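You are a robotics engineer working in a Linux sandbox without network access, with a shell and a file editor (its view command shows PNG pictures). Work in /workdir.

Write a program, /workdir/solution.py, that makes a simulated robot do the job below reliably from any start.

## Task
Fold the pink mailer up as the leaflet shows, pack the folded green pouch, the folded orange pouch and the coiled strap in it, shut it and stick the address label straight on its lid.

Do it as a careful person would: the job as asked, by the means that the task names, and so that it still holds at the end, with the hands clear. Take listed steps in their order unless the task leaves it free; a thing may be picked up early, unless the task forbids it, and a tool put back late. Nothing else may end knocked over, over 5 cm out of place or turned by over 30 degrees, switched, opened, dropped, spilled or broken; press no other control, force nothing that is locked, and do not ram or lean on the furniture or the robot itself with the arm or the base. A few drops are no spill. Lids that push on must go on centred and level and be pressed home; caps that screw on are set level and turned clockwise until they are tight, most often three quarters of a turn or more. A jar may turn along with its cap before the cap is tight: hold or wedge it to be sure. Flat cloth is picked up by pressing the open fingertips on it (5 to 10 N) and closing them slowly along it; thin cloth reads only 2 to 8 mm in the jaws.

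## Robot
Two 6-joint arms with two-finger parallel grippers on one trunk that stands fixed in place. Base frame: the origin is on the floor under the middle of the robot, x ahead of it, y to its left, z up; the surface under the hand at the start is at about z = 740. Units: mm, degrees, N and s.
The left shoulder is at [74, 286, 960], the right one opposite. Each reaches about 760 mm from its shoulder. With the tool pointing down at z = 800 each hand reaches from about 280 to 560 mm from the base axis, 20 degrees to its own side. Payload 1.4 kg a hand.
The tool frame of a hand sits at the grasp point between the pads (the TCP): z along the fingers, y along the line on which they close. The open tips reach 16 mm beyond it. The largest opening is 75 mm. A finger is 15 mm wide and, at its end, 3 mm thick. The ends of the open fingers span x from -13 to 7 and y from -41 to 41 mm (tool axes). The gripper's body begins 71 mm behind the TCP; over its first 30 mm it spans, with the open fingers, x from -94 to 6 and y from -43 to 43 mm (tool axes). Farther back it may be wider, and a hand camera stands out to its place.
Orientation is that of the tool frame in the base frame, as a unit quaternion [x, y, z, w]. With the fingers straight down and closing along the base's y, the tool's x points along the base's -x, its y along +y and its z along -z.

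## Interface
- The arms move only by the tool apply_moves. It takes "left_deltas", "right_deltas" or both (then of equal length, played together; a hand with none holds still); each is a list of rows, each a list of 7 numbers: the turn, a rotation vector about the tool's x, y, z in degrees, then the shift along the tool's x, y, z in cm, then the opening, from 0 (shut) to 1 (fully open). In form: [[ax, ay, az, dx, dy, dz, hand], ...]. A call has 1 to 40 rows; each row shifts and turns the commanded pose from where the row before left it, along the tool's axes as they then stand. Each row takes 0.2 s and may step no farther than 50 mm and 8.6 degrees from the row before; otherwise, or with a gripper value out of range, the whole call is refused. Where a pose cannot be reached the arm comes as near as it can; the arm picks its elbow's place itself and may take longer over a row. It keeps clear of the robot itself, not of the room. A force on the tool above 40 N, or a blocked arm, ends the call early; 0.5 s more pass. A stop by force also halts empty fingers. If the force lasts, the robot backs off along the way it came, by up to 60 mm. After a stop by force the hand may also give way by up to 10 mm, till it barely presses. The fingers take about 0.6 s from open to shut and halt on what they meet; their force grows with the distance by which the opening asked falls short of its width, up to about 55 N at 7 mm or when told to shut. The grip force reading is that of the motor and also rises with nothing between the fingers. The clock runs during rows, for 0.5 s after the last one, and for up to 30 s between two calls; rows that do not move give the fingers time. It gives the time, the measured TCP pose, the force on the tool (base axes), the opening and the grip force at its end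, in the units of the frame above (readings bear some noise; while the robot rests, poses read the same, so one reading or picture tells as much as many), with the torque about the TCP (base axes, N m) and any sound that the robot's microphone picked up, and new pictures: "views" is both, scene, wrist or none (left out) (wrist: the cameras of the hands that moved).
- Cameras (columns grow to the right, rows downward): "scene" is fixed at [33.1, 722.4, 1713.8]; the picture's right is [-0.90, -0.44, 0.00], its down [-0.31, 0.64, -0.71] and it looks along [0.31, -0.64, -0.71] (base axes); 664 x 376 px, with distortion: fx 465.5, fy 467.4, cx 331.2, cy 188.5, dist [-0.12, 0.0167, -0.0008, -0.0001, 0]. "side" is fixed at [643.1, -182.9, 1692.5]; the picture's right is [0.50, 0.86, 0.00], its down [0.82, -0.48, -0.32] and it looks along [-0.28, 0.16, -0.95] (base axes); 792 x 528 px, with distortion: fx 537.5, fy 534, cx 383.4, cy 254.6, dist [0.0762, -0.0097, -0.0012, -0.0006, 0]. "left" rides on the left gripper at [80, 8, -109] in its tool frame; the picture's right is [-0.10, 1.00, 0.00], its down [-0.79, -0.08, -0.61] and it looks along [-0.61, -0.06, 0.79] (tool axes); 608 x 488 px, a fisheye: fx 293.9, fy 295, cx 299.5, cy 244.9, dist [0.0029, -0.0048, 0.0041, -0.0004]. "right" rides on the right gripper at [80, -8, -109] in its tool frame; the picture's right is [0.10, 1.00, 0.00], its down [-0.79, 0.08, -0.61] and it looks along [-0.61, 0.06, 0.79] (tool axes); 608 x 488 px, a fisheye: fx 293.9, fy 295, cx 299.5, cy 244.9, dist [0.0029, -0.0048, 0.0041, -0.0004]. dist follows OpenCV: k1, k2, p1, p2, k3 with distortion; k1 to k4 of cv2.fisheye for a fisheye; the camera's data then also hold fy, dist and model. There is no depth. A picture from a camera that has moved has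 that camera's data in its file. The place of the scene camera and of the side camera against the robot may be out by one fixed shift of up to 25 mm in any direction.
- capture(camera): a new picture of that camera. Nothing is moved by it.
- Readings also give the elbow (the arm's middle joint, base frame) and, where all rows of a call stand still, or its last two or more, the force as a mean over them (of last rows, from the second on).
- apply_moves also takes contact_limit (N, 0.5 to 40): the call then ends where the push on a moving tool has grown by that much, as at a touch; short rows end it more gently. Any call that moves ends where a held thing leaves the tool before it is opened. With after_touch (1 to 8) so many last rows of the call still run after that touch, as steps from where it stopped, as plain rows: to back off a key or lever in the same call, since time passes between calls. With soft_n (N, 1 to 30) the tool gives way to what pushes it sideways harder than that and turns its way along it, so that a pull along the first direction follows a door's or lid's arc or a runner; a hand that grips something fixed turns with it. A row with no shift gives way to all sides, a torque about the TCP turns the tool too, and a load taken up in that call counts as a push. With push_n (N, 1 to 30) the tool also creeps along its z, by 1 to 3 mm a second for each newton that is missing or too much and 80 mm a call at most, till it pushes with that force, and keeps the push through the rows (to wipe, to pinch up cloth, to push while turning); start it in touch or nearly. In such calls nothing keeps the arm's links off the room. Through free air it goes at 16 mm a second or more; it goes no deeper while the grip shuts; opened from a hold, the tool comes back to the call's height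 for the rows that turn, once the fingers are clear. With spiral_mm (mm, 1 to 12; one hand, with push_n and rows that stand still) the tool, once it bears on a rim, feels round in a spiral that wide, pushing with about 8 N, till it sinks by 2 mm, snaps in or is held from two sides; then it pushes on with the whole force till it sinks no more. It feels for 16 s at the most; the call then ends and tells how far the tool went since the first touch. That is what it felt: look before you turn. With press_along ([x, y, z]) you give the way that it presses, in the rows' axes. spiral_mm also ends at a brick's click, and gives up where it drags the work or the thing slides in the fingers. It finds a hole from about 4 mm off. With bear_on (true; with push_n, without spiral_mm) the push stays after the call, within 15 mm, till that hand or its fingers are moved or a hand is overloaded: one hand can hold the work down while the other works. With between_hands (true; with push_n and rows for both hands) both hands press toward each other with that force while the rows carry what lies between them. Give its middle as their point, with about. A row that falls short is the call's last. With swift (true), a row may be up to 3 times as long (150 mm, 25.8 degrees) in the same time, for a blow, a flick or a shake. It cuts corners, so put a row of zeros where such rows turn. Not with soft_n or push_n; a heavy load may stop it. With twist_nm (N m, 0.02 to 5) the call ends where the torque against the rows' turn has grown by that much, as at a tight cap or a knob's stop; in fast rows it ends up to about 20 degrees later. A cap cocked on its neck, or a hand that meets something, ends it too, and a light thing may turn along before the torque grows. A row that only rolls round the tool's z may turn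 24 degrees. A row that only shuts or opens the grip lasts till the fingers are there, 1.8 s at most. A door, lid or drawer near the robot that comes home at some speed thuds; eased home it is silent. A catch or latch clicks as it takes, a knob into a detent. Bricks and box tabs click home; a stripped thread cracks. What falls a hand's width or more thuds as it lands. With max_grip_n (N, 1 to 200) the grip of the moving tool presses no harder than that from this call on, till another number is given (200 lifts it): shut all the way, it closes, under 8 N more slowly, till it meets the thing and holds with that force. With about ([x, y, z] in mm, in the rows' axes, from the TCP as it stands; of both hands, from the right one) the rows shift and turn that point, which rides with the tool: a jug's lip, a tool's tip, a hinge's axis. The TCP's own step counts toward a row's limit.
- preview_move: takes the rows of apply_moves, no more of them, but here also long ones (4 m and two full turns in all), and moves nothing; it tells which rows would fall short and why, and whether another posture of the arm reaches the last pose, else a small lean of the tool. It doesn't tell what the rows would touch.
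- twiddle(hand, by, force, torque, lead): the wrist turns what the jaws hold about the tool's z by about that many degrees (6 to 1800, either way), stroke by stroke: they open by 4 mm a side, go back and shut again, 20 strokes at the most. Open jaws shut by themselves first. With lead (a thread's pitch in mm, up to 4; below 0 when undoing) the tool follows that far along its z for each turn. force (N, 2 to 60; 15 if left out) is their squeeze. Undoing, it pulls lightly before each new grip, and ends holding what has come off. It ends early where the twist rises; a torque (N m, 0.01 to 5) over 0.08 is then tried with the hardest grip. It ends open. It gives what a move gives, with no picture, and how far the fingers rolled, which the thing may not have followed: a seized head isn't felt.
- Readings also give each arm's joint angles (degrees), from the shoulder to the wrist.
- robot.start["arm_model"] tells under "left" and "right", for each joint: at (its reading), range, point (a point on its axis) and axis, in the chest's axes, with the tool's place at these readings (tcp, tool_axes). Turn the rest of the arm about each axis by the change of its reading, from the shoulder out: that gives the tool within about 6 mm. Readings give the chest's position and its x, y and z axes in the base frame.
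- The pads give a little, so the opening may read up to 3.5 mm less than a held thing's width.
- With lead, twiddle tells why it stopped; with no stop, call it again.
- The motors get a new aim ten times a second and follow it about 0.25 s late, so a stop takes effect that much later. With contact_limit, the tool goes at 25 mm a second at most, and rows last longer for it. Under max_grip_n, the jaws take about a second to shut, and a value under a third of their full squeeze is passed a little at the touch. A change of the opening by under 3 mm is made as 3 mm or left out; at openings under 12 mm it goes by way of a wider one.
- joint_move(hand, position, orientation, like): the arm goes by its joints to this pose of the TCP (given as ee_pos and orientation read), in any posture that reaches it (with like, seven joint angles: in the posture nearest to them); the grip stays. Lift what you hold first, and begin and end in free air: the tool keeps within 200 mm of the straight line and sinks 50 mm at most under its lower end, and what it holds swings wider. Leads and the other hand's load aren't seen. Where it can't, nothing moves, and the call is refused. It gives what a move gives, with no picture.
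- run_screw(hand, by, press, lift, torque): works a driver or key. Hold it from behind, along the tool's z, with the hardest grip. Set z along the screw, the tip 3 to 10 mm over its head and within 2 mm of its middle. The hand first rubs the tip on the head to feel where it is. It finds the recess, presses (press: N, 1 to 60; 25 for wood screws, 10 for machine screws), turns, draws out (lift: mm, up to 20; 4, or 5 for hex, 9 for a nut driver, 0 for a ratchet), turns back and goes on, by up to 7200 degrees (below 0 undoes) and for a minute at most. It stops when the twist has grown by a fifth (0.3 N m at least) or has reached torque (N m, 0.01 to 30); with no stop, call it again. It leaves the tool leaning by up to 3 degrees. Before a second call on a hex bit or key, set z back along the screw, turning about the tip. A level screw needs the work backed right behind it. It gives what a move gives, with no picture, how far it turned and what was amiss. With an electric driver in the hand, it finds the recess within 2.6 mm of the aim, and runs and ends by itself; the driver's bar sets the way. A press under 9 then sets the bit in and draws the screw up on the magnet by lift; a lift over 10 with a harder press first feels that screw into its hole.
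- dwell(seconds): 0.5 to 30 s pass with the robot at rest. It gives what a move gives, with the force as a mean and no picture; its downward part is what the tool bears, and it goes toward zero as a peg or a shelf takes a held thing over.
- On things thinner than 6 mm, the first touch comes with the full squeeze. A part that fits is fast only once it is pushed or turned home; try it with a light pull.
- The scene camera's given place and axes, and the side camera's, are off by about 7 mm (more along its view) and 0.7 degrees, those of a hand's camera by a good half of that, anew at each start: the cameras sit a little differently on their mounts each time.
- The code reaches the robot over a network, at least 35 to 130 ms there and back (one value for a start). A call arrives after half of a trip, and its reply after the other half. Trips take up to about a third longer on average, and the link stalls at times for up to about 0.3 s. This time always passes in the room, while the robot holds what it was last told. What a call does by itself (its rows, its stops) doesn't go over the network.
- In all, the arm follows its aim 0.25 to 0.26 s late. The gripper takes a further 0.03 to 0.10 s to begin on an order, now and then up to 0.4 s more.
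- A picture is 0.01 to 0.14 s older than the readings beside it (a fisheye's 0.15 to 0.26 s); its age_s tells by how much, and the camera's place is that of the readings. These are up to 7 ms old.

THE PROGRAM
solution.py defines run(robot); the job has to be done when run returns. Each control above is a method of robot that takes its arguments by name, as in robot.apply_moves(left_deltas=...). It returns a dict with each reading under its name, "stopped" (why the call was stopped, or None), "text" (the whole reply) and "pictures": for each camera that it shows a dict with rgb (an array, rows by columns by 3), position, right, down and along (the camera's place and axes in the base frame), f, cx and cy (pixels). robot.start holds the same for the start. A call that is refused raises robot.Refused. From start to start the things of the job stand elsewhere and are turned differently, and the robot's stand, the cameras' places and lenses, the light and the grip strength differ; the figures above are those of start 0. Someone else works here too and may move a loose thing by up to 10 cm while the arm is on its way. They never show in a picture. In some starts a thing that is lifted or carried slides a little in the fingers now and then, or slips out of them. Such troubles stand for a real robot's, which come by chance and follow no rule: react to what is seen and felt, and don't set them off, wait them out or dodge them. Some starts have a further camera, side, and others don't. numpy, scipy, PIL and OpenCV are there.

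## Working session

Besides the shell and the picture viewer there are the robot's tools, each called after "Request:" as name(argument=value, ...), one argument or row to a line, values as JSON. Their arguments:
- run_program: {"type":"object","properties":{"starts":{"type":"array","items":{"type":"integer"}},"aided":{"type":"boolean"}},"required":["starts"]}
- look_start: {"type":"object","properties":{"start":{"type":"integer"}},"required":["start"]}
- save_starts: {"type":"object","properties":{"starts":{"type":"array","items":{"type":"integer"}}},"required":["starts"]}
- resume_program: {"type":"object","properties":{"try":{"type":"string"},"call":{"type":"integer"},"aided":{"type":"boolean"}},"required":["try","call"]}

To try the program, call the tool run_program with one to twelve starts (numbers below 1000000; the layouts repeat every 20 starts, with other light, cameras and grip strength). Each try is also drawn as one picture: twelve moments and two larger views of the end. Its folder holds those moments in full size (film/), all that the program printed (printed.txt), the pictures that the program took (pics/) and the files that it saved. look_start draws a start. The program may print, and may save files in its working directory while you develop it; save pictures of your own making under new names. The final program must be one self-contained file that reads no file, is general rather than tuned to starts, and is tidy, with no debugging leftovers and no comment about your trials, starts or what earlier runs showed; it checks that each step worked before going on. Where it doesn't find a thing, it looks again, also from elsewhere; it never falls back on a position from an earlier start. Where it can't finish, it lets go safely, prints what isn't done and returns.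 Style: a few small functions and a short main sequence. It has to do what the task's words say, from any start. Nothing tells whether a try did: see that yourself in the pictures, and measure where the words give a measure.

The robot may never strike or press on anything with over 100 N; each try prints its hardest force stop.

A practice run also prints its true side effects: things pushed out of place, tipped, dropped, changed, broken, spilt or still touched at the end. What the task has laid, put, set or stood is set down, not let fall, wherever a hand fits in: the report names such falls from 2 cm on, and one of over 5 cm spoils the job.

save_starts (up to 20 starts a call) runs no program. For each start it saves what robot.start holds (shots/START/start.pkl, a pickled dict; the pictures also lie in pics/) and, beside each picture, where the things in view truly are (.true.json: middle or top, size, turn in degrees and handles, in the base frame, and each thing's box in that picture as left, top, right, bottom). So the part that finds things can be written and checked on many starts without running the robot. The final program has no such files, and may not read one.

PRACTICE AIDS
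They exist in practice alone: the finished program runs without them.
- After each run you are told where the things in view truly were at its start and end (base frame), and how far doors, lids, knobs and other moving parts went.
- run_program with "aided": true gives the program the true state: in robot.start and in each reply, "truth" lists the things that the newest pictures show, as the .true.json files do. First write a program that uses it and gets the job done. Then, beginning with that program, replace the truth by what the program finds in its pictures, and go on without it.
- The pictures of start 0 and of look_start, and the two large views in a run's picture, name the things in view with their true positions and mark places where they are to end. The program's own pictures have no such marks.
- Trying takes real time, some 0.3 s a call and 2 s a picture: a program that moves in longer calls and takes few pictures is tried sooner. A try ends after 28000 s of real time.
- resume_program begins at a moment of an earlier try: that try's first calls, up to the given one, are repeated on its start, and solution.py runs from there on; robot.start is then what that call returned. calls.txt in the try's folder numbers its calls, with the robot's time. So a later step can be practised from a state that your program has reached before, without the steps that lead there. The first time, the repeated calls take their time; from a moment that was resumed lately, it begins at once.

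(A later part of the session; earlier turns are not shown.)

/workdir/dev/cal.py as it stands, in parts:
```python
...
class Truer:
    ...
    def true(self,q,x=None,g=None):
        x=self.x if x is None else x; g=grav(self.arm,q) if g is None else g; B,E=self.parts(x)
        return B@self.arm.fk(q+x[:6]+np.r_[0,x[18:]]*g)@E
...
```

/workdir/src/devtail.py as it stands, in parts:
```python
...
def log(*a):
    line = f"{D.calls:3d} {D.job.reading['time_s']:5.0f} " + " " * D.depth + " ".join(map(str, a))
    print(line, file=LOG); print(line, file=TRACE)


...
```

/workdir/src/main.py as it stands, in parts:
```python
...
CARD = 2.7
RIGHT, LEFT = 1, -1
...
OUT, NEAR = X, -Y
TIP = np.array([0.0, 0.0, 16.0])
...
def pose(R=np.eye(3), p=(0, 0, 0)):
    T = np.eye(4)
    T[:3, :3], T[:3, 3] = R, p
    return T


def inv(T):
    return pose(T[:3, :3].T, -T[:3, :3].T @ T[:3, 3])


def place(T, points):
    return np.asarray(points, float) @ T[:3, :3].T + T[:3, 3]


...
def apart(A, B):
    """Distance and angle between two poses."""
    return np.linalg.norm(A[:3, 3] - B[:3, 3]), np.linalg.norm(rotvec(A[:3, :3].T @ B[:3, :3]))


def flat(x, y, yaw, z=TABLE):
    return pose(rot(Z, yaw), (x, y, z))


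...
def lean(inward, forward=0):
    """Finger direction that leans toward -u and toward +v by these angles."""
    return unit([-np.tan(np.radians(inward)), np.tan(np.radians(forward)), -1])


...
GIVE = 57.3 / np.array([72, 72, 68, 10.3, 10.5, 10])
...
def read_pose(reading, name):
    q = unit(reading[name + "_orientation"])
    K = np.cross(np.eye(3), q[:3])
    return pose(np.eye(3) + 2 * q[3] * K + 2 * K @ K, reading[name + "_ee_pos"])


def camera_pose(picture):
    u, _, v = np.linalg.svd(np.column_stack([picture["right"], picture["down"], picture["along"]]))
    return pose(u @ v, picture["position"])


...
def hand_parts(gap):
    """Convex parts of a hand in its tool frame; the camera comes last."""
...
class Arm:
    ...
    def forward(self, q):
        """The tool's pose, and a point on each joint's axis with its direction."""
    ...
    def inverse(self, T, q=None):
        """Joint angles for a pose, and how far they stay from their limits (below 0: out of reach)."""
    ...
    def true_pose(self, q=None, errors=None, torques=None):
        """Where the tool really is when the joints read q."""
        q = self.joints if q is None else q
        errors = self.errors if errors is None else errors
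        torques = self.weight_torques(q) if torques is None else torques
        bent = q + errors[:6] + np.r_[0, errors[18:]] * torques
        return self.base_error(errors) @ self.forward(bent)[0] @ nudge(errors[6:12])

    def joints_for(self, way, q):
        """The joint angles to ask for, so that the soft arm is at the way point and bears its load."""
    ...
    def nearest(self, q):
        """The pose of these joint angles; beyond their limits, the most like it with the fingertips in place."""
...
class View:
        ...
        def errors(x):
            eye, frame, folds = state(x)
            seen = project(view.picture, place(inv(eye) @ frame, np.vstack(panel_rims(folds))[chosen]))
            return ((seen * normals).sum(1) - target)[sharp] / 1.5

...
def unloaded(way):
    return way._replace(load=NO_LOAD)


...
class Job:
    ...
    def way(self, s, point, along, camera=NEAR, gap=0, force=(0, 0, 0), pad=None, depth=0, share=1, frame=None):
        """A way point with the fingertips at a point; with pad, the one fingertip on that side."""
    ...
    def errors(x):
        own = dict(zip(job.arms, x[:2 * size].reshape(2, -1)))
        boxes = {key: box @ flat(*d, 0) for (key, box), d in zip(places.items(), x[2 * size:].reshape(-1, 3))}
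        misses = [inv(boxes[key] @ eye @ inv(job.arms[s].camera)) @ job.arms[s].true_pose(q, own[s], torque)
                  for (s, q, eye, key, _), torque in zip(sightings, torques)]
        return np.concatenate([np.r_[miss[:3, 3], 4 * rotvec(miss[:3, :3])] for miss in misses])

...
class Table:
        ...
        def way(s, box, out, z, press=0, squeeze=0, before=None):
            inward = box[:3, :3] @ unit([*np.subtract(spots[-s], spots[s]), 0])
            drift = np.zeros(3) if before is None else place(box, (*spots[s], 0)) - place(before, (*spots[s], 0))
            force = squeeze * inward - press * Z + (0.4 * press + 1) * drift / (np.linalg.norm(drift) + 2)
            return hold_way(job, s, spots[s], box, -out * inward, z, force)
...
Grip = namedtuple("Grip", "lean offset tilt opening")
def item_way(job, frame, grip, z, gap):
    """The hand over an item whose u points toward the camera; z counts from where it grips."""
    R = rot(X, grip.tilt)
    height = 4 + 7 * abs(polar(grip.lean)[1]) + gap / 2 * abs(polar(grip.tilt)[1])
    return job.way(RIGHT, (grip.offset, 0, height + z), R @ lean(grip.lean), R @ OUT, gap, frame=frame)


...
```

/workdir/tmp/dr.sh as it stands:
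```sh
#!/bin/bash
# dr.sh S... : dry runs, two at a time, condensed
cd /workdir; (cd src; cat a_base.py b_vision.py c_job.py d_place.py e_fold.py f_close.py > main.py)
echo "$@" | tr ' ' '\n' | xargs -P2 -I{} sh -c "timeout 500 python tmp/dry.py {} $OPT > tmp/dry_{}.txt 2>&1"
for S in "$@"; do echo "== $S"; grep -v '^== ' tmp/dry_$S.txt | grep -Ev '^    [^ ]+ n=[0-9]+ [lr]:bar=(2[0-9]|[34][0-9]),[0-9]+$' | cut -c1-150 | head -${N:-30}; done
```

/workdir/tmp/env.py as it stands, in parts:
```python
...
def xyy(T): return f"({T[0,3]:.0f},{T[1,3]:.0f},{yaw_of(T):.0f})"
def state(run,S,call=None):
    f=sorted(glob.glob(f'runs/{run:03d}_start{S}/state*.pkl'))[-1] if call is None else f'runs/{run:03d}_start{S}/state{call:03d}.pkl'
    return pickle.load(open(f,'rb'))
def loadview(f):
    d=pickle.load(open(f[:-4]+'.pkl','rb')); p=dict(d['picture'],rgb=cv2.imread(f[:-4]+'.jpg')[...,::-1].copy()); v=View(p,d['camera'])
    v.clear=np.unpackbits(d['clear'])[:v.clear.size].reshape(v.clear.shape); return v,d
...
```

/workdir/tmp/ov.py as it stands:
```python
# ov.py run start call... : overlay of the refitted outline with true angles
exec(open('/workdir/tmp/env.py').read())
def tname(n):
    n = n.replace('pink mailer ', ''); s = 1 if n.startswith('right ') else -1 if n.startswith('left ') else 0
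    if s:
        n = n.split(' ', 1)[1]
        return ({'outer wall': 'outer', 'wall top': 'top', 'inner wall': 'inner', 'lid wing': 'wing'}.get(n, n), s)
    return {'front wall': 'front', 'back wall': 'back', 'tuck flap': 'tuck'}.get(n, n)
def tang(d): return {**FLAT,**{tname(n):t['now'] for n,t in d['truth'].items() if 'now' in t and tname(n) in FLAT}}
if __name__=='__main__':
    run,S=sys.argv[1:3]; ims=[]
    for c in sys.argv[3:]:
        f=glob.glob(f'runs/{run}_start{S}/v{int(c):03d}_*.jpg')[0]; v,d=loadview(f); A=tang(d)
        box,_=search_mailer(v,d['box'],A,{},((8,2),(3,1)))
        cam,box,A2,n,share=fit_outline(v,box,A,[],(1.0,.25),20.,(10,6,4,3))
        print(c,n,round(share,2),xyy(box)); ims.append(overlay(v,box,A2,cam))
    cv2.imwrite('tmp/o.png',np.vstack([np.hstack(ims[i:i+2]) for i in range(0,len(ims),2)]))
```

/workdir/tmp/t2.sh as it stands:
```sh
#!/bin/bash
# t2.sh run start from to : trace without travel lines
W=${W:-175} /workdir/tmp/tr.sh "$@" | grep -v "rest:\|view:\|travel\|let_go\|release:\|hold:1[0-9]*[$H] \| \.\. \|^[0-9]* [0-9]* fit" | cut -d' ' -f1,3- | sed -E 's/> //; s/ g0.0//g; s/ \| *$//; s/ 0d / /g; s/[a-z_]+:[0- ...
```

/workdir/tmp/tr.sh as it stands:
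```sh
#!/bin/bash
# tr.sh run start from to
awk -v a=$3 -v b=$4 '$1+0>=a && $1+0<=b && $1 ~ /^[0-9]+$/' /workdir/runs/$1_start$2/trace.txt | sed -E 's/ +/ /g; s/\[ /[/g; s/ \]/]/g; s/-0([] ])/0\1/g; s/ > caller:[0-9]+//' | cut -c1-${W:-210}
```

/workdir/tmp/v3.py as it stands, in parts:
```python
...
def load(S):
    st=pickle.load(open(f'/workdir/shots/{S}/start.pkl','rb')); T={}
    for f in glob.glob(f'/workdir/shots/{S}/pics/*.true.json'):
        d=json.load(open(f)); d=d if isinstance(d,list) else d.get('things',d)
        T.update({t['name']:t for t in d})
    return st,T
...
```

```bash
cd /workdir; cat > tmp/q1.py <<'E'
exec(open('/workdir/tmp/env.py').read())
def give(job,s,way):
    arm=job.arms[s]; q=arm.inverse(way.pose)[0]; _,points,axes=arm.forward(q)
    g=GIVE*(axes*(np.cross((way.pose[:3,3]-points)/1000,way.load[:3])+way.load[3:])).sum(1)
    q2=arm.joints_for(way,q); q1=arm.joints_for(unloaded(way),q); C=arm.nearest(q2); 
    return q.round(),g.round(1),(q2-q1).round(1),np.round(apart(arm.forward(q1)[0],C),1)
for run,S,call in ((73,0,274),(73,3,None),(73,4,None),(73,1,None)):
    job=state(run,S,call)[0]
    if call is None: job.box=flat(395,job.stations[1][1,3],-90)
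    print(S,xyy(job.box))
    for (u,v,f,i,fw,cam) in ((24,14,22,31,14,OUT),(18,28,19,31,17,OUT),(38,-16,20,6,20,NEAR)):
        print('  ',*give(job,LEFT,job.way(LEFT,(u,v,CARD),lean(i,fw),cam,force=(0,0,-f))))
E
python3 tmp/q1.py; grep -h "blocked" runs/0[4-9]*/log.txt | cut -c1-200 | head
```

```text
0 (398,-110,-91)
   [ 47.  48.  94.   7.  79. -44.] [ 0.   8.8  5.7 13.1  0.6  1.4] [ 0.   8.3  5.3 12.2  0.8  1.2] [158.5  26. ]
   [ 47.  50.  91.   6.  81. -45.] [ 0.   7.8  5.  12.1 -0.2  1.4] [ 0.   7.8  5.  11.9  0.   1.3] [154.1  25. ]
   [ 49.  51.  84.  28. 101.  48.] [ 0.   7.5  4.5  5.6 -0.3 -0.5] [ 0.   7.5  4.5  5.4 -0.3 -0.5] [113.   17.5]
3 (395,0,-90)
   [ 36.  37. 116.  -2.  73. -53.] [ 0.   7.4  5.  12.5  1.9  1.3] [ 0.   7.4  4.9 11.8  2.4  1.1] [139.2  24.6]
   [ 36.  38. 115.  -4.  75. -54.] [ 0.   6.6  4.4 11.8  1.   1.4] [ 0.   6.6  4.4 11.2  1.4  1.2] [129.6  22.6]
   [ 39.  37. 111.  13.  98.  39.] [ 0.   6.3  4.   5.9  0.3 -0.5] [ 0.   6.3  3.9  5.5  0.7 -0.6] [93.9 15.8]
4 (395,0,-90)
   [ 36.  36. 116.  -2.  73. -54.] [ 0.   7.4  5.  12.6  1.9  1.3] [ 0.   7.4  4.9 12.3  2.3  1.2] [140.1  25.1]
   [ 36.  38. 115.  -4.  75. -54.] [ 0.   6.6  4.4 11.9  1.   1.4] [ 0.   6.6  4.4 11.6  1.3  1.3] [130.3  23.1]
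   [ 39.  37. 111.  13.  98.  39.] [ 0.   6.3  4.   5.9  0.2 -0.5] [ 0.   6.3  4.   5.9  0.3 -0.6] [94.4 16.2]
1 (395,0,-90)
   [ 36.  36. 116.  -2.  73. -54.] [ 0.   7.4  5.  12.5  1.9  1.3] [ 0.   7.4  4.9 11.8  2.2  1.2] [138.1  24.6]
   [ 36.  38. 115.  -4.  76. -54.] [ 0.   6.6  4.4 11.8  1.   1.4] [ 0.   6.6  4.4 11.2  1.2  1.2] [128.5  22.6]
   [ 39.  37. 111.  13.  98.  39.] [ 0.   6.3  4.   5.9  0.2 -0.5] [ 0.   6.3  3.9  5.5  0.5 -0.5] [92.2 15.8]
  .. 96 ['stopped in row 11 (left hand): the arm was blocked (hand on something outside); the commanded pose is now the measured one']
  !! stopped in row 11 (left hand): the arm was blocked (hand on something outside); the commanded pose is now the measured one
  .. 100 ['stopped in row 10 (left hand): the arm was blocked (hand on something outside); the commanded pose is now the measured one']
  !! stopped in row 10 (left hand): the arm was blocked (hand on something outside); the commanded pose is now the measured one
316   525  .. bend_front:1436 ['stopped in row 10 (left hand): the arm was blocked (hand on something outside); the commanded pose is now the measured one']
316   525  TROUBLE stopped in row 10 (left hand): the arm was blocked (hand on something outside); the commanded pose is now the measured one
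334   549  .. bend_front:1436 ['stopped in row 10 (left hand): the arm was blocked (hand on something outside); the commanded pose is now the measured one']
334   549  TROUBLE stopped in row 10 (left hand): the arm was blocked (hand on something outside); the commanded pose is now the measured one
352   574  .. bend_front:1436 ['stopped in row 10 (left hand): the arm was blocked (hand on something outside); the commanded pose is now the measured one']
352   574  TROUBLE stopped in row 10 (left hand): the arm was blocked (hand on something outside); the commanded pose is now the measured one
```

```bash
cd /workdir; cat > tmp/q2.py <<'E'
exec(open('/workdir/tmp/env.py').read())
import re
def cmd(job,s,way):
    arm=job.arms[s]; q=arm.inverse(way.pose)[0]; q2=arm.joints_for(way,q); C=arm.nearest(q2)
    P=[place(C,p) for p in hand_parts(0)]
    cam=P[-1]; i=cam[:,0].argmin()
    return 'cam',cam[i].round(),'lowest',cam[:,2].min().round(),'others minx',np.vstack(P[:-1])[:,0].min().round(), 'tip',place(C,TIP).round()
for S in (0,1,2,3,4):
    c=[int(l.split()[0]) for l in open(f'runs/073_start{S}/log.txt') if 'BEND_BACK' in l][0]
    job=state(73,S,c)[0]
    print(S,xyy(job.box),*cmd(job,LEFT,job.way(LEFT,(152,-15,CARD),lean(30,0),NEAR,force=(0,0,-20))))
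    if S==2:
        for f in (0,5,10,13,16): print('   f',f,*cmd(job,LEFT,job.way(LEFT,(152,-15,CARD),lean(30,0),NEAR,force=(0,0,-f))))
        for v,fw,cam in ((-15,-12,NEAR),(10,0,NEAR),(10,-12,NEAR),(10,-12,(1,-1,0)),(-15,0,(1,-1,0)),(-15,0,(1,-0.5,0)),(-15,0,OUT)): print('  ',v,fw,cam,*cmd(job,LEFT,job.way(LEFT,(152,v,CARD),lean(30,fw),np.array(cam),force=(0,0,-20))))
E
python3 tmp/q2.py; N=3 bash tmp/dr.sh 5 8 10 11 12 13 14 15 16 17 18 19 6 9 | grep "==\|stations" | paste - - 
```

```text
0 (337,-108,-83) cam [164. 142. 803.] lowest 799.0 others minx 259.0 tip [270.  98. 694.]
1 (334,11,-85) cam [174. 259. 818.] lowest 810.0 others minx 268.0 tip [276. 205. 709.]
2 (314,-24,-83) cam [147. 229. 846.] lowest 810.0 others minx 242.0 tip [254. 175. 705.]
   f 0 cam [166. 214. 859.] lowest 829.0 others minx 263.0 tip [282. 133. 739.]
   f 5 cam [162. 217. 856.] lowest 824.0 others minx 258.0 tip [276. 143. 729.]
   f 10 cam [157. 221. 852.] lowest 819.0 others minx 253.0 tip [269. 153. 720.]
   f 13 cam [154. 223. 850.] lowest 816.0 others minx 249.0 tip [265. 160. 715.]
   f 16 cam [151. 225. 848.] lowest 813.0 others minx 246.0 tip [260. 166. 711.]
   -15 -12 [-0. -1. -0.] cam [183. 228. 815.] lowest 804.0 others minx 270.0 tip [277. 170. 701.]
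   10 0 [-0. -1. -0.] cam [171. 222. 810.] lowest 807.0 others minx 266.0 tip [277. 177. 702.]
   10 -12 [-0. -1. -0.] cam [207. 231. 812.] lowest 800.0 others minx 293.0 tip [300. 173. 697.]
   10 -12 (1, -1, 0) cam [214. 253. 810.] lowest 793.0 others minx 273.0 tip [298. 171. 704.]
   -15 0 (1, -1, 0) cam [151. 246. 811.] lowest 799.0 others minx 217.0 tip [250. 175. 710.]
   -15 0 (1, -0.5, 0) cam [165. 277. 805.] lowest 794.0 others minx 204.0 tip [244. 176. 712.]
   -15 0 [1. 0. 0.] cam [200. 311. 795.] lowest 789.0 others minx 189.0 tip [233. 180. 713.]
3 (332,10,-85) cam [186. 264. 845.] lowest 809.0 others minx 282.0 tip [294. 198. 709.]
4 (373,21,-86) cam [216. 266. 813.] lowest 804.0 others minx 308.0 tip [317. 210. 705.]
== 5	stations (335,-90,-90) (385,-105,-90)
== 8	stations (305,-150,-90) (385,-165,-90)
== 10	stations (335,-30,-90) (395,-45,-90)
== 11	stations (355,0,-90) (395,0,-90)
== 12	stations (345,-15,-90) (395,-30,-90)
== 13	stations (255,0,-90) (385,0,-90)
== 14	stations (335,0,-90) (395,0,-90)
== 15	stations (335,0,-90) (395,0,-90)
== 16	stations (335,-15,-90) (395,-30,-90)
== 17	stations (335,0,-90) (395,0,-90)
== 18	stations (335,0,-90) (385,-15,-90)
== 19	stations (335,0,-90) (395,0,-90)
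== 6	stations (335,0,-90) (395,0,-90)
== 9	stations (335,0,-90) (395,0,-90)
```

```bash
cd /workdir; W=200 bash tmp/tr.sh 073 7 87 138 | grep -v "view:" | cut -c1-170; python3 tmp/ov.py 073 7 109 118 130 138 2>&1 | tail -3; ls runs/073_start7/v1*.jpg; python3 - <<'E'
import json,glob
for S in range(20):
    TR={}
    for f in glob.glob(f'/workdir/shots/{S}/pics/*.true.json'): TR.update({t['name']:t for t in json.load(open(f))['things']})
    import math
    print(S,[ (n[7:9],[round(x) for x in TR[n]['centre'][:2]],round(TR[n]['yaw']),round(math.hypot(TR[n]['centre'][0]-74,TR[n]['centre'][1]+286))) for n in ('folded green pouch','folded orange pouch','coiled strap')])
E
```

```text
 87 103 SET_ASIDE strap
 88 107 > pick:1132>travel:734 | r [235 228 51] e[0 -18 -33] 5d F[0 -2 0] g75.0 | 
 93 111 > pick:1142 | r [234 236 42] e[-1 5 13] 2d F[1 -2 -1] g75.0 | 
 94 112 > pick:1143 | r [236 228 12] e[1 -2 3] 0d F[0 -7 1] g75.0 | 
 95 118 > pick:1145 | r [233 231 10] e[-1 1 1] 0d F[-1 3 0] g0.0 | 
 96 120 > pick:1148 | r [235 229 75] e[0 -2 -8] 1d F[1 -5 0] g75.0 | 
 97 122 > pick:1132>travel:734 | r [237 227 78] e[2 -3 -5] 1d F[0 -5 0] g75.0 | 
102 126 > pick:1142 | r [234 223 6] e[4 -26 -23] 4d F[0 -3 4] g75.0 | 
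103 126 > pick:1143 | r [232 228 11] e[2 -20 2] 3d F[-1 -7 9] g74.8 | 
104 133 > pick:1145 | r [230 241 3] e[0 -8 -5] 0d F[-1 -1 6] g0.0 | 
105 135 > pick:1148 | r [239 197 11] e[10 -51 -73] 10d F[1 4 -1] g75.0 | 
106 141 > pick:1132>travel:734 | r [229 250 95] e[-1 2 3] 1d F[0 6 0] g75.0 | 
110 144 > pick:1142 | r [231 256 40] e[-1 0 2] 0d F[0 -7 1] g75.0 | 
111 145 > pick:1143 | r [232 256 22] e[-1 0 4] 0d F[0 -7 1] g75.0 | 
112 147 > pick:1145 | r [232 257 15] e[-1 1 1] 0d F[0 6 -1] g42.0 | 
112 147 picked strap 0.58 (687,-42,0) err(19,17,-79) (687,-42,180) (42, 0, -14, 75) 42.0
113 149 > set_aside:1185 | r [230 256 38] e[-3 0 -2] 0d F[0 -6 0] g0.6 | 
114 152 > set_aside:1192 | r [230 239 93] e[-2 -17 -27] 3d F[0 -2 2] g75.0 | 
118 154 SET_ASIDE strap
119 156 > pick:1132>travel:734 | r [235 236 69] e[3 -8 -15] 2d F[0 -2 1] g75.0 | 
123 159 > pick:1142 | r [235 247 25] e[1 -4 -3] 1d F[-1 0 0] g75.0 | 
124 160 > pick:1143 | r [233 258 24] e[0 7 16] 2d F[1 0 2] g75.0 | 
125 167 > pick:1145 | r [235 248 5] e[1 -3 -3] 0d F[0 -1 0] g0.0 | 
126 169 > pick:1148 | r [234 227 44] e[0 -24 -40] 5d F[0 5 0] g74.8 | 
127 175 > pick:1132>travel:734 | r [231 250 86] e[-3 -1 -7] 1d F[0 4 -1] g74.8 | 
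131 178 > pick:1142 | r [233 257 32] e[-1 -5 -6] 1d F[-1 -3 2] g74.8 | 
132 179 > pick:1143 | r [232 269 47] e[-3 7 30] 3d F[-1 -2 6] g74.8 | 
133 182 > pick:1145 | r [234 269 33] e[-1 8 20] 3d F[-1 -2 5] g35.8 | 
133 182 picked strap 0.55 (693,-42,0) err(19,14,-83) (693,-42,180) (42, 0, -14, 75) 35.8
134 183 > set_aside:1185 | r [236 257 32] e[1 -5 -8] 1d F[-1 2 -2] g11.8 | 
135 186 > set_aside:1192 | r [237 224 55] e[2 -38 -64] 8d F[-1 -6 1] g74.5 | 
138 187 SET_ASIDE strap
138 187 TROUBLE no grip on the strap is within reach
118 24 0.94 (360,75,-68)
130 24 1.0 (374,90,-69)
138 33 0.99 (371,87,-69)
runs/073_start7/v101_right.jpg
runs/073_start7/v109_right.jpg
runs/073_start7/v118_right.jpg
runs/073_start7/v122_right.jpg
runs/073_start7/v130_right.jpg
runs/073_start7/v138_right.jpg
runs/073_start7/v140_scene.jpg
runs/073_start7/v140_side.jpg
runs/073_start7/v150_right.jpg
runs/073_start7/v152_scene.jpg
runs/073_start7/v152_side.jpg
0 [('gr', [537, -334], -61, 465), ('or', [294, -346], -180, 228), ('st', [521, -231], 83, 450)]
1 [('gr', [590, -368], -75, 522), ('or', [447, -394], 95, 388), ('st', [584, -140], -96, 530)]
2 [('gr', [393, -261], -82, 320), ('or', [282, -381], -125, 229), ('st', [514, -123], 172, 469)]
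3 [('gr', [597, -19], 33, 587), ('or', [414, -257], 73, 341), ('st', [288, -168], -82, 244)]
4 [('gr', [686, -60], 18, 652), ('or', [635, -327], 23, 562), ('st', [368, -267], -122, 295)]
5 [('gr', [445, -383], -138, 383), ('or', [319, -340], 15, 251), ('st', [621, -200], 158, 554)]
6 [('gr', [486, -96], -116, 454), ('or', [464, -235], 79, 393), ('st', [638, -176], 63, 575)]
7 [('gr', [603, -192], 157, 537), ('or', [429, -267], 166, 356), ('st', [681, -70], 79, 644)]
8 [('gr', [364, -282], 103, 290), ('or', [226, -296], 157, 152), ('st', [231, -198], -46, 180)]
9 [('gr', [414, -67], -103, 404), ('or', [514, -87], 99, 483), ('st', [216, -46], -65, 279)]
10 [('gr', [635, -221], 103, 565), ('or', [494, -282], -168, 420), ('st', [522, -165], -100, 464)]
11 [('gr', [677, -193], -27, 610), ('or', [480, -387], -152, 418), ('st', [487, -268], -118, 413)]
12 [('gr', [376, -414], 169, 328), ('or', [498, -323], 3, 426), ('st', [363, -241], -155, 292)]
13 [('gr', [425, -292], -15, 351), ('or', [245, -319], 27, 174), ('st', [283, -223], -165, 218)]
14 [('gr', [508, -114], 164, 467), ('or', [662, -55], 115, 632), ('st', [311, -196], 137, 254)]
15 [('gr', [600, -187], 40, 535), ('or', [467, -198], -178, 403), ('st', [599, -76], 105, 565)]
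16 [('gr', [510, -167], -38, 452), ('or', [474, -340], 120, 404), ('st', [265, -231], 19, 199)]
17 [('gr', [533, -237], -147, 462), ('or', [525, -388], -115, 462), ('st', [322, -145], -45, 285)]
18 [('gr', [400, -127], 40, 363), ('or', [253, -200], 75, 199), ('st', [281, -27], 30, 332)]
19 [('gr', [588, -133], -104, 536), ('or', [592, -265], 10, 518), ('st', [493, -86], 62, 464)]
```

```bash
cd /workdir; cat > tmp/q3.py <<'E'
exec(open('/workdir/tmp/env.py').read())
job=state(73,7,87)[0]; arm=job.arms[RIGHT]
print(arm.limits.T, arm.errors[:6], xyy(job.things['strap']))
for e in (0,5,10,15,20,25,30,40):
    q=np.array([0,60,e,0,90,0.]); T,P,A=arm.forward(q); print(e,np.linalg.norm(P[3]-P[1]).round(1),end='; ')
print(np.linalg.norm(np.diff(P,axis=0),axis=1))
c=job.things['strap']
for head in (180,200,220,160,140):
  for ln,tilt in ((42,-14),(42,0),(46,0),(50,0),(42,14),(46,-14),(46,14)):
    fr=flat(*c[:2,3],head); out=[]
    for z in (0,26,75):
        w=item_way(job,fr,Grip(ln,0,tilt,75),z,75); q,m=arm.inverse(w.pose); q2=arm.joints_for(w,q); T=arm.true_pose(q2)
        out.append(f"m={m:.0f} el={q2[2]:.0f} err={apart(T,w.pose)[0]:.0f}")
    low=place(item_way(job,fr,Grip(ln,0,tilt,75),0,75).pose,hand_parts(75)[-1])[:,2].min()-740
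    print(head,ln,tilt,*out,'camlow',round(low),q2.round())
E
python3 tmp/q3.py
```

```text
[[-148.  -88.   15.  -88.    2. -118.]
 [ 173.  118.  175.   88.  178.  118.]] [ 1.4 -0.4  0.4 -2.3 -1.7  1.5] (678,-47,0)
0 512.6; 5 514.8; 10 516.0; 15 516.3; 20 515.5; 25 513.8; 30 511.1; 40 502.8; [ 45.5 264.  252.3  83.9  53. ]
180 42 -14 m=28 el=41 err=0 m=27 el=39 err=0 m=21 el=33 err=0 camlow 27 [20. 71. 33. 35. 96. 24.]
180 42 0 m=-99 el=17 err=33 m=-99 el=17 err=39 m=-99 el=17 err=63 camlow 25 [ 24.  83.  17.  50. 108.  18.]
180 46 0 m=22 el=34 err=0 m=21 el=33 err=0 m=15 el=25 err=0 camlow 14 [ 24.  76.  25.  38. 109.  17.]
180 50 0 m=34 el=47 err=0 m=34 el=46 err=0 m=30 el=43 err=0 camlow 3 [ 25.  68.  43.  24. 111.  16.]
180 42 14 m=-99 el=17 err=117 m=-99 el=17 err=121 m=-99 el=17 err=138 camlow 27 [ 27.  87.  17.  60. 119.  11.]
180 46 -14 m=38 el=51 err=0 m=38 el=51 err=0 m=34 el=47 err=0 camlow 17 [21. 65. 47. 23. 98. 24.]
180 46 14 m=-99 el=17 err=65 m=-99 el=17 err=68 m=-99 el=17 err=86 camlow 17 [ 28.  85.  17.  51. 120.  10.]
200 42 -14 m=19 el=30 err=0 m=18 el=27 err=0 m=6 el=17 err=14 camlow 27 [17. 80. 17. 44. 80.  7.]
200 42 0 m=18 el=29 err=0 m=16 el=26 err=0 m=4 el=17 err=16 camlow 25 [21. 80. 17. 45. 93.  0.]
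200 46 0 m=33 el=45 err=0 m=32 el=44 err=0 m=28 el=40 err=0 camlow 14 [21. 69. 40. 27. 93.  0.]
200 50 0 m=42 el=55 err=0 m=42 el=55 err=0 m=40 el=52 err=0 camlow 3 [21. 64. 52. 16. 93.  0.]
200 42 14 m=12 el=22 err=0 m=10 el=17 err=2 m=-99 el=17 err=35 camlow 27 [ 25.  81.  17.  46. 106.  -6.]
200 46 -14 m=33 el=46 err=0 m=33 el=45 err=0 m=29 el=40 err=0 camlow 17 [17. 68. 40. 27. 80.  8.]
200 46 14 m=30 el=43 err=0 m=29 el=42 err=0 m=25 el=36 err=0 camlow 17 [ 25.  70.  36.  30. 105.  -7.]
220 42 -14 m=-99 el=17 err=96 m=-99 el=17 err=100 m=-99 el=17 err=118 camlow 27 [ 14.  87.  17.  56.  66. -10.]
220 42 0 m=4 el=17 err=18 m=-99 el=17 err=25 m=-99 el=17 err=51 camlow 25 [ 18.  83.  17.  48.  78. -17.]
220 46 0 m=26 el=38 err=0 m=26 el=37 err=0 m=21 el=31 err=0 camlow 14 [ 17.  73.  31.  34.  76. -16.]
220 50 0 m=37 el=49 err=0 m=37 el=49 err=0 m=34 el=46 err=0 camlow 3 [ 17.  67.  46.  21.  75. -15.]
220 42 14 m=28 el=40 err=0 m=27 el=38 err=0 m=21 el=31 err=0 camlow 27 [ 22.  72.  31.  35.  90. -23.]
220 46 -14 m=-99 el=17 err=35 m=-99 el=17 err=40 m=-99 el=17 err=61 camlow 17 [14. 84. 17. 47. 65. -9.]
220 46 14 m=38 el=51 err=0 m=38 el=50 err=0 m=34 el=46 err=0 camlow 17 [ 21.  65.  46.  23.  88. -23.]
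160 42 -14 m=19 el=30 err=0 m=17 el=27 err=0 m=-99 el=17 err=16 camlow 27 [ 24.  80.  17.  48. 111.  42.]
160 42 0 m=-99 el=17 err=131 m=-99 el=17 err=134 m=-99 el=17 err=149 camlow 25 [ 26.  88.  17.  64. 120.  36.]
160 46 0 m=-99 el=17 err=95 m=-99 el=17 err=97 m=-99 el=17 err=112 camlow 14 [ 27.  87.  17.  57. 123.  35.]
160 50 0 m=-99 el=17 err=55 m=-99 el=17 err=56 m=-99 el=17 err=72 camlow 3 [ 28.  85.  17.  50. 126.  34.]
160 42 14 m=-99 el=17 err=233 m=-99 el=17 err=239 m=-99 el=17 err=273 camlow 27 [ 28.  95.  17.  92. 128.  29.]
160 46 -14 m=29 el=41 err=0 m=28 el=40 err=0 m=22 el=34 err=0 camlow 17 [ 25.  71.  34.  34. 115.  41.]
160 46 14 m=-99 el=17 err=196 m=-99 el=17 err=199 m=-99 el=17 err=213 camlow 17 [ 29.  92.  17.  75. 131.  28.]
140 42 -14 m=-99 el=17 err=101 m=-99 el=17 err=105 m=-99 el=17 err=124 camlow 27 [ 26.  86.  17.  63. 124.  61.]
140 42 0 m=-99 el=17 err=240 m=-99 el=17 err=247 m=-99 el=17 err=301 camlow 25 [ 27.  96.  17. 103. 128.  54.]
140 46 0 m=-99 el=17 err=218 m=-99 el=17 err=221 m=-99 el=17 err=239 camlow 14 [ 28.  93.  17.  85. 132.  55.]
140 50 0 m=-99 el=17 err=198 m=-99 el=17 err=200 m=-99 el=17 err=211 camlow 3 [ 29.  93.  17.  77. 136.  54.]
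140 42 14 m=-99 el=17 err=329 m=-99 el=17 err=345 m=-99 el=17 err=369 camlow 27 [ 29. 105.  17. 480. 134.  48.]
140 46 -14 m=-99 el=17 err=85 m=-99 el=17 err=88 m=-99 el=17 err=105 camlow 17 [ 27.  86.  17.  60. 128.  61.]
140 46 14 m=-99 el=17 err=257 m=-99 el=17 err=297 m=-99 el=17 err=323 camlow 17 [ 30. 100.  17. 463. 137.  48.]
```

```bash
cd /workdir; sed -n 100,104p runs/073_start7/calls.txt | cut -c1-300; cat > tmp/q4.py <<'E'
exec(open('/workdir/tmp/env.py').read())
job=state(73,7,87)[0]; arm=job.arms[RIGHT]
for c in (101,109,118,122,130,138):
    v,d=loadview(f'runs/073_start7/v{c}_right.jpg'); R=camera_pose(d['picture'])@inv(arm.mount); T=v.camera@inv(arm.camera)
    q,m=arm.inverse(R)
    print(c,'read tip',place(R,TIP).round(),'true tip',place(T,TIP).round(),q.round(),round(m), 'retrue',place(arm.true_pose(q),TIP).round(), [t['centre'] for n,t in d['truth'].items() if 'strap' in n])
for c in (118,138):
    j=state(73,7,c)[0]; print(j.reading['right_joint angles'],j.arms[1].joints.round(),place(j.arms[1].command,TIP).round(),place(read_pose(j.reading,'right'),TIP).round(),j.arms[1].inverse(j.arms[1].command))
E
python3 tmp/q4.py
```

```text
100 124.3 s apply_moves
101 124.3 s capture
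102 125.5 s apply_moves
103 126.5 s apply_moves
104 132.7 s apply_moves
101 read tip [668. -78. 819.] true tip [664. -54. 823.] [ 24.  75.  24.  44. 107.  18.] 9 retrue [664. -54. 822.] [[694.0, -65.0, 749.0]]
109 read tip [684. -65. 829.] true tip [679. -41. 834.] [21. 72. 30. 35. 96. 24.] 15 retrue [679. -41. 834.] [[700.0, -64.0, 749.0]]
118 read tip [672. -73. 825.] true tip [668. -49. 828.] [20. 78. 18. 47. 96. 24.] 3 retrue [668. -49. 829.] [[700.0, -64.0, 749.0]]
122 read tip [678. -74. 812.] true tip [673. -50. 816.] [21. 79. 19. 43. 93.  1.] 4 retrue [673. -50. 815.] [[700.0, -64.0, 749.0]]
130 read tip [686. -68. 822.] true tip [681. -44. 827.] [20. 77. 22. 40. 95. 23.] 7 retrue [681. -44. 827.] [[705.0, -63.0, 749.0]]
138 read tip [661. -79. 793.] true tip [659. -56. 797.] [20. 78. 23. 45. 96. 24.] 8 retrue [658. -56. 796.] [[714.0, -66.0, 749.0]]
[20.4, 78.1, 0.0, 16.6, 47.5, 95.8, 23.9] [20. 78. 17. 47. 96. 24.] [670. -74. 815.] [672. -73. 826.] (array([20.4, 78.7, 17.4, 47. , 95.9, 24. ]), np.float64(2.437212380256252))
[20.2, 78.3, 0.0, 22.1, 45.6, 95.7, 23.9] [20. 78. 22. 46. 96. 24.] [663. -79. 796.] [662. -79. 793.] (array([20.2, 80.3, 17.4, 48.1, 95.7, 23.9]), np.float64(2.4452917527495686))
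```

```bash
cd /workdir; bash tmp/t2.sh 081 4 493 554 | cut -c1-200; bash tmp/t2.sh 081 4 434 448 | cut -c1-200
```

```text
493 look (391,13,-82) err(7,-3,-2) lid=-5 tuck=59[55] Lwing=98
493 BEND_TUCK
495 grab:1267 | l [-54 -58 47] e[2 -1 5] F[0 2 1] g29.7
496 grab:1268 | l [-55 -57 46] e[1 0 4] 1d F[0 0 1] g2.5 | box=(390, 20, -80, 0)
497 grab:1271 | l [-58 -55 45] e[-2 2 3] 1d F[-1 -1 19] g2.5
498 drag:1702 | l [-60 -27 45] e[-1 -7 3] 1d F[-1 -2 16] g2.5 | front=91 back=90 box=(409, 18, -89, 0)
500 bend_tuck:1746 | r [36 42 210] e[1 1 5] 1d F[0 0 2]
501 bend_tuck:1747 | r [37 71 167] e[2 16 27] 6d F[1 -3 4] | l [-56 -67 44] e[0 -11 2] 2d F[0 1 15] g2.5 | tuck=102 lid=-18
502 wait:758 | r [37 71 167] e[2 16 27] 6d F[0 -1 5]
503 bend_tuck:1750 | r [37 32 201] e[2 -1 0] 1d F[2 -2 -2] | l [-56 -64 45] e[0 -7 3] 1d F[0 -2 15] g2.5 | tuck=59 lid=-4
504 bend_tuck:1751 | r [141 -37 217] e[1 3 2] 1d F[-2 1 1]
505 ungrab:1276 | l [-89 -60 80] e[-1 -3 0] 1d F[0 -1 -2] g36.6
509 look (410,10,-92) err(9,1,-3) tuck=58 Lwing=97
509 BEND_TUCK
511 grab:1267 | l [-55 -58 45] e[1 -2 3] F[-1 -1 1] g30.4
512 grab:1268 | l [-55 -58 45] e[1 -2 3] F[-1 0 1] g2.5 | front=90 box=(408, 17, -90, 0)
513 grab:1271 | l [-58 -58 43] e[-2 -2 1] 1d F[0 1 15] g2.5
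515 bend_tuck:1746 | r [39 32 206] e[4 2 3] 1d F[1 -1 0]
516 bend_tuck:1747 | r [39 56 149] e[4 7 10] 2d F[2 -4 4] | l [-59 -61 42] e[-3 -4 0] 1d F[-1 3 15] g2.5 | tuck=137 lid=-13
517 wait:758 | r [39 56 149] e[4 7 10] 2d F[0 -3 3]
518 bend_tuck:1750 | r [37 22 197] e[2 0 -2] F[2 -3 0] | l [-59 -58 43] e[-3 -2 1] 1d F[0 -1 15] g2.5 | tuck=78 lid=-1
519 bend_tuck:1751 | r [139 -39 214] e[-1 1 -1] F[-3 0 1] | back=89
520 ungrab:1276 | l [-89 -60 79] e[-1 -3 -2] 1d F[1 2 -2] g35.4
524 look (410,10,-92) err(7,2,-2) tuck=73
524 SHUT_LID
526 shut_lid:1771 | r [13 64 199] e[3 0 1] F[4 -4 -1] g29.9
527 shut_lid:1772 | r [14 21 162] e[4 -1 -6] 1d F[-3 3 2] g29.9 | tuck=107 lid=9 back=91
528 shut_lid:1774 | r [10 -25 123] e[0 3 1] 1d F[-3 2 3] g33.6 | tuck=97 lid=45 box=(407, 17, -90, 0)
529 shut_lid:1779 | r [11 -24 119] e[1 5 6] 2d F[0 0 1] g59.6 | tuck=89 lid=40
530 shut_lid:1780 | r [13 -27 94] e[3 -6 -5] 2d F[-1 0 3] g40.9 | tuck=117 lid=58 box=(406, 17, -90, 0)
531 shut_lid:1781 | r [12 -28 83] e[2 1 1] F[1 0 4] g37.7 | tuck=121 lid=65 box=(409, 17, -90, 0)
532 shut_lid:1782 | r [13 -32 73] e[3 3 -1] 1d F[1 -1 3] g37.0 | tuck=118 lid=74 box=(409, 16, -90, 0)
533 shut_lid:1783 | r [12 -42 78] e[2 4 -3] 1d F[1 -1 3] g49.9 | tuck=100 lid=76 front=89 box=(405, 16, -91, 0)
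534 shut_lid:1784 | r [12 -43 66] e[2 5 -1] 1d F[0 1 4] g49.7 | lid=89 tuck=91
535 shut_lid:1785 | r [13 -47 61] e[3 1 -6] 1d F[2 -2 13] g49.7 | lid=91 tuck=88 box=(405, 15, -91, 0)
536 wait:758 | r [14 -45 61] e[4 3 -5] 1d F[0 0 15] g49.7
537 shut_lid:1787 | r [14 -49 132] e[4 -1 -7] 1d F[0 0 0] g49.7
540 look (402,9,-93) err(6,-3,-2) lid=87 tuck=90
540 PUSH_MAILER
541 push_mailer:1846 | r [79 -76 30] e[1 0 2] F[0 0 3] | l [-77 -77 32] e[1 -1 4] F[0 1 1]
542 push_mailer:1847 | r [62 -58 27] e[2 -1 -1] F[0 -1 -1] | l [-91 -21 29] e[-1 -6 1] 1d F[1 -1 0] | box=(426, 14, -101, 0)
543 push_mailer:1849 | r [79 -76 101] e[1 2 -4] 1d F[-1 1 -1] | l [-80 -82 103] e[-2 -4 -2] F[-1 -3 -1] | tuck=89
547 look (424,7,-103) err(8,-1,-2) Lwing=90[95]
547 PUSH_MAILER
548 push_mailer:1846 | r [78 -75 28] e[0 1 0] 1d F[0 1 1] | l [-78 -76 33] e[0 0 5] F[0 0 1]
549 push_mailer:1847 | r [72 -56 27] e[3 1 -1] F[2 -1 0] | l [-84 -42 29] e[2 -6 1] 1d F[0 -4 1] | box=(436, 11, -106, 0)
550 push_mailer:1849 | r [82 -76 100] e[4 2 -5] F[-1 0 -1] | l [-78 -80 104] e[0 -2 -1] F[0 -2 -1]
554 look (434,3,-108) err(8,1,-2) Linn=90[95]
554 STICK_LABEL
434 look (384,19,-82) err(5,-3,-2)
434 FOLD_WING -1
436 grab:1267 | r [57 -55 44] e[1 1 2] 1d F[0 1 1] g29.7
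437 grab:1268 | r [58 -56 43] e[2 1 1] 1d F[1 0 1] g2.5 | front=90 box=(386, 24, -81, 0)
438 grab:1271 | r [60 -57 41] e[4 0 -1] 1d F[1 0 14] g2.5
440 fold_wing:1688 | l [-123 79 116] e[0 -2 0] F[-1 1 1]
441 fold_wing:1689 | r [58 -60 41] e[2 -3 -1] 1d F[0 1 14] g2.5 | l [-50 52 128] e[1 3 10] 2d F[2 0 1] | Lwing=152 lid=-7 box=(388, 23, -81, 0)
442 wait:758 | l [-51 53 128] e[0 4 10] 2d F[0 -1 1]
443 fold_wing:1691 | r [60 -57 41] e[4 0 -1] 1d F[0 0 16] g2.5 | l [-151 3 119] e[0 0 3] F[1 2 -2] | Lwing=86 box=(387, 23, -81, 0)
444 ungrab:1276 | r [91 -60 77] e[2 -4 -3] 1d F[-1 -1 -1] g35.6 | box=(387, 22, -81, 0)
448 look (389,16,-83) err(6,1,-2) Lwing=78[86]
448 FOLD_WING -1
```

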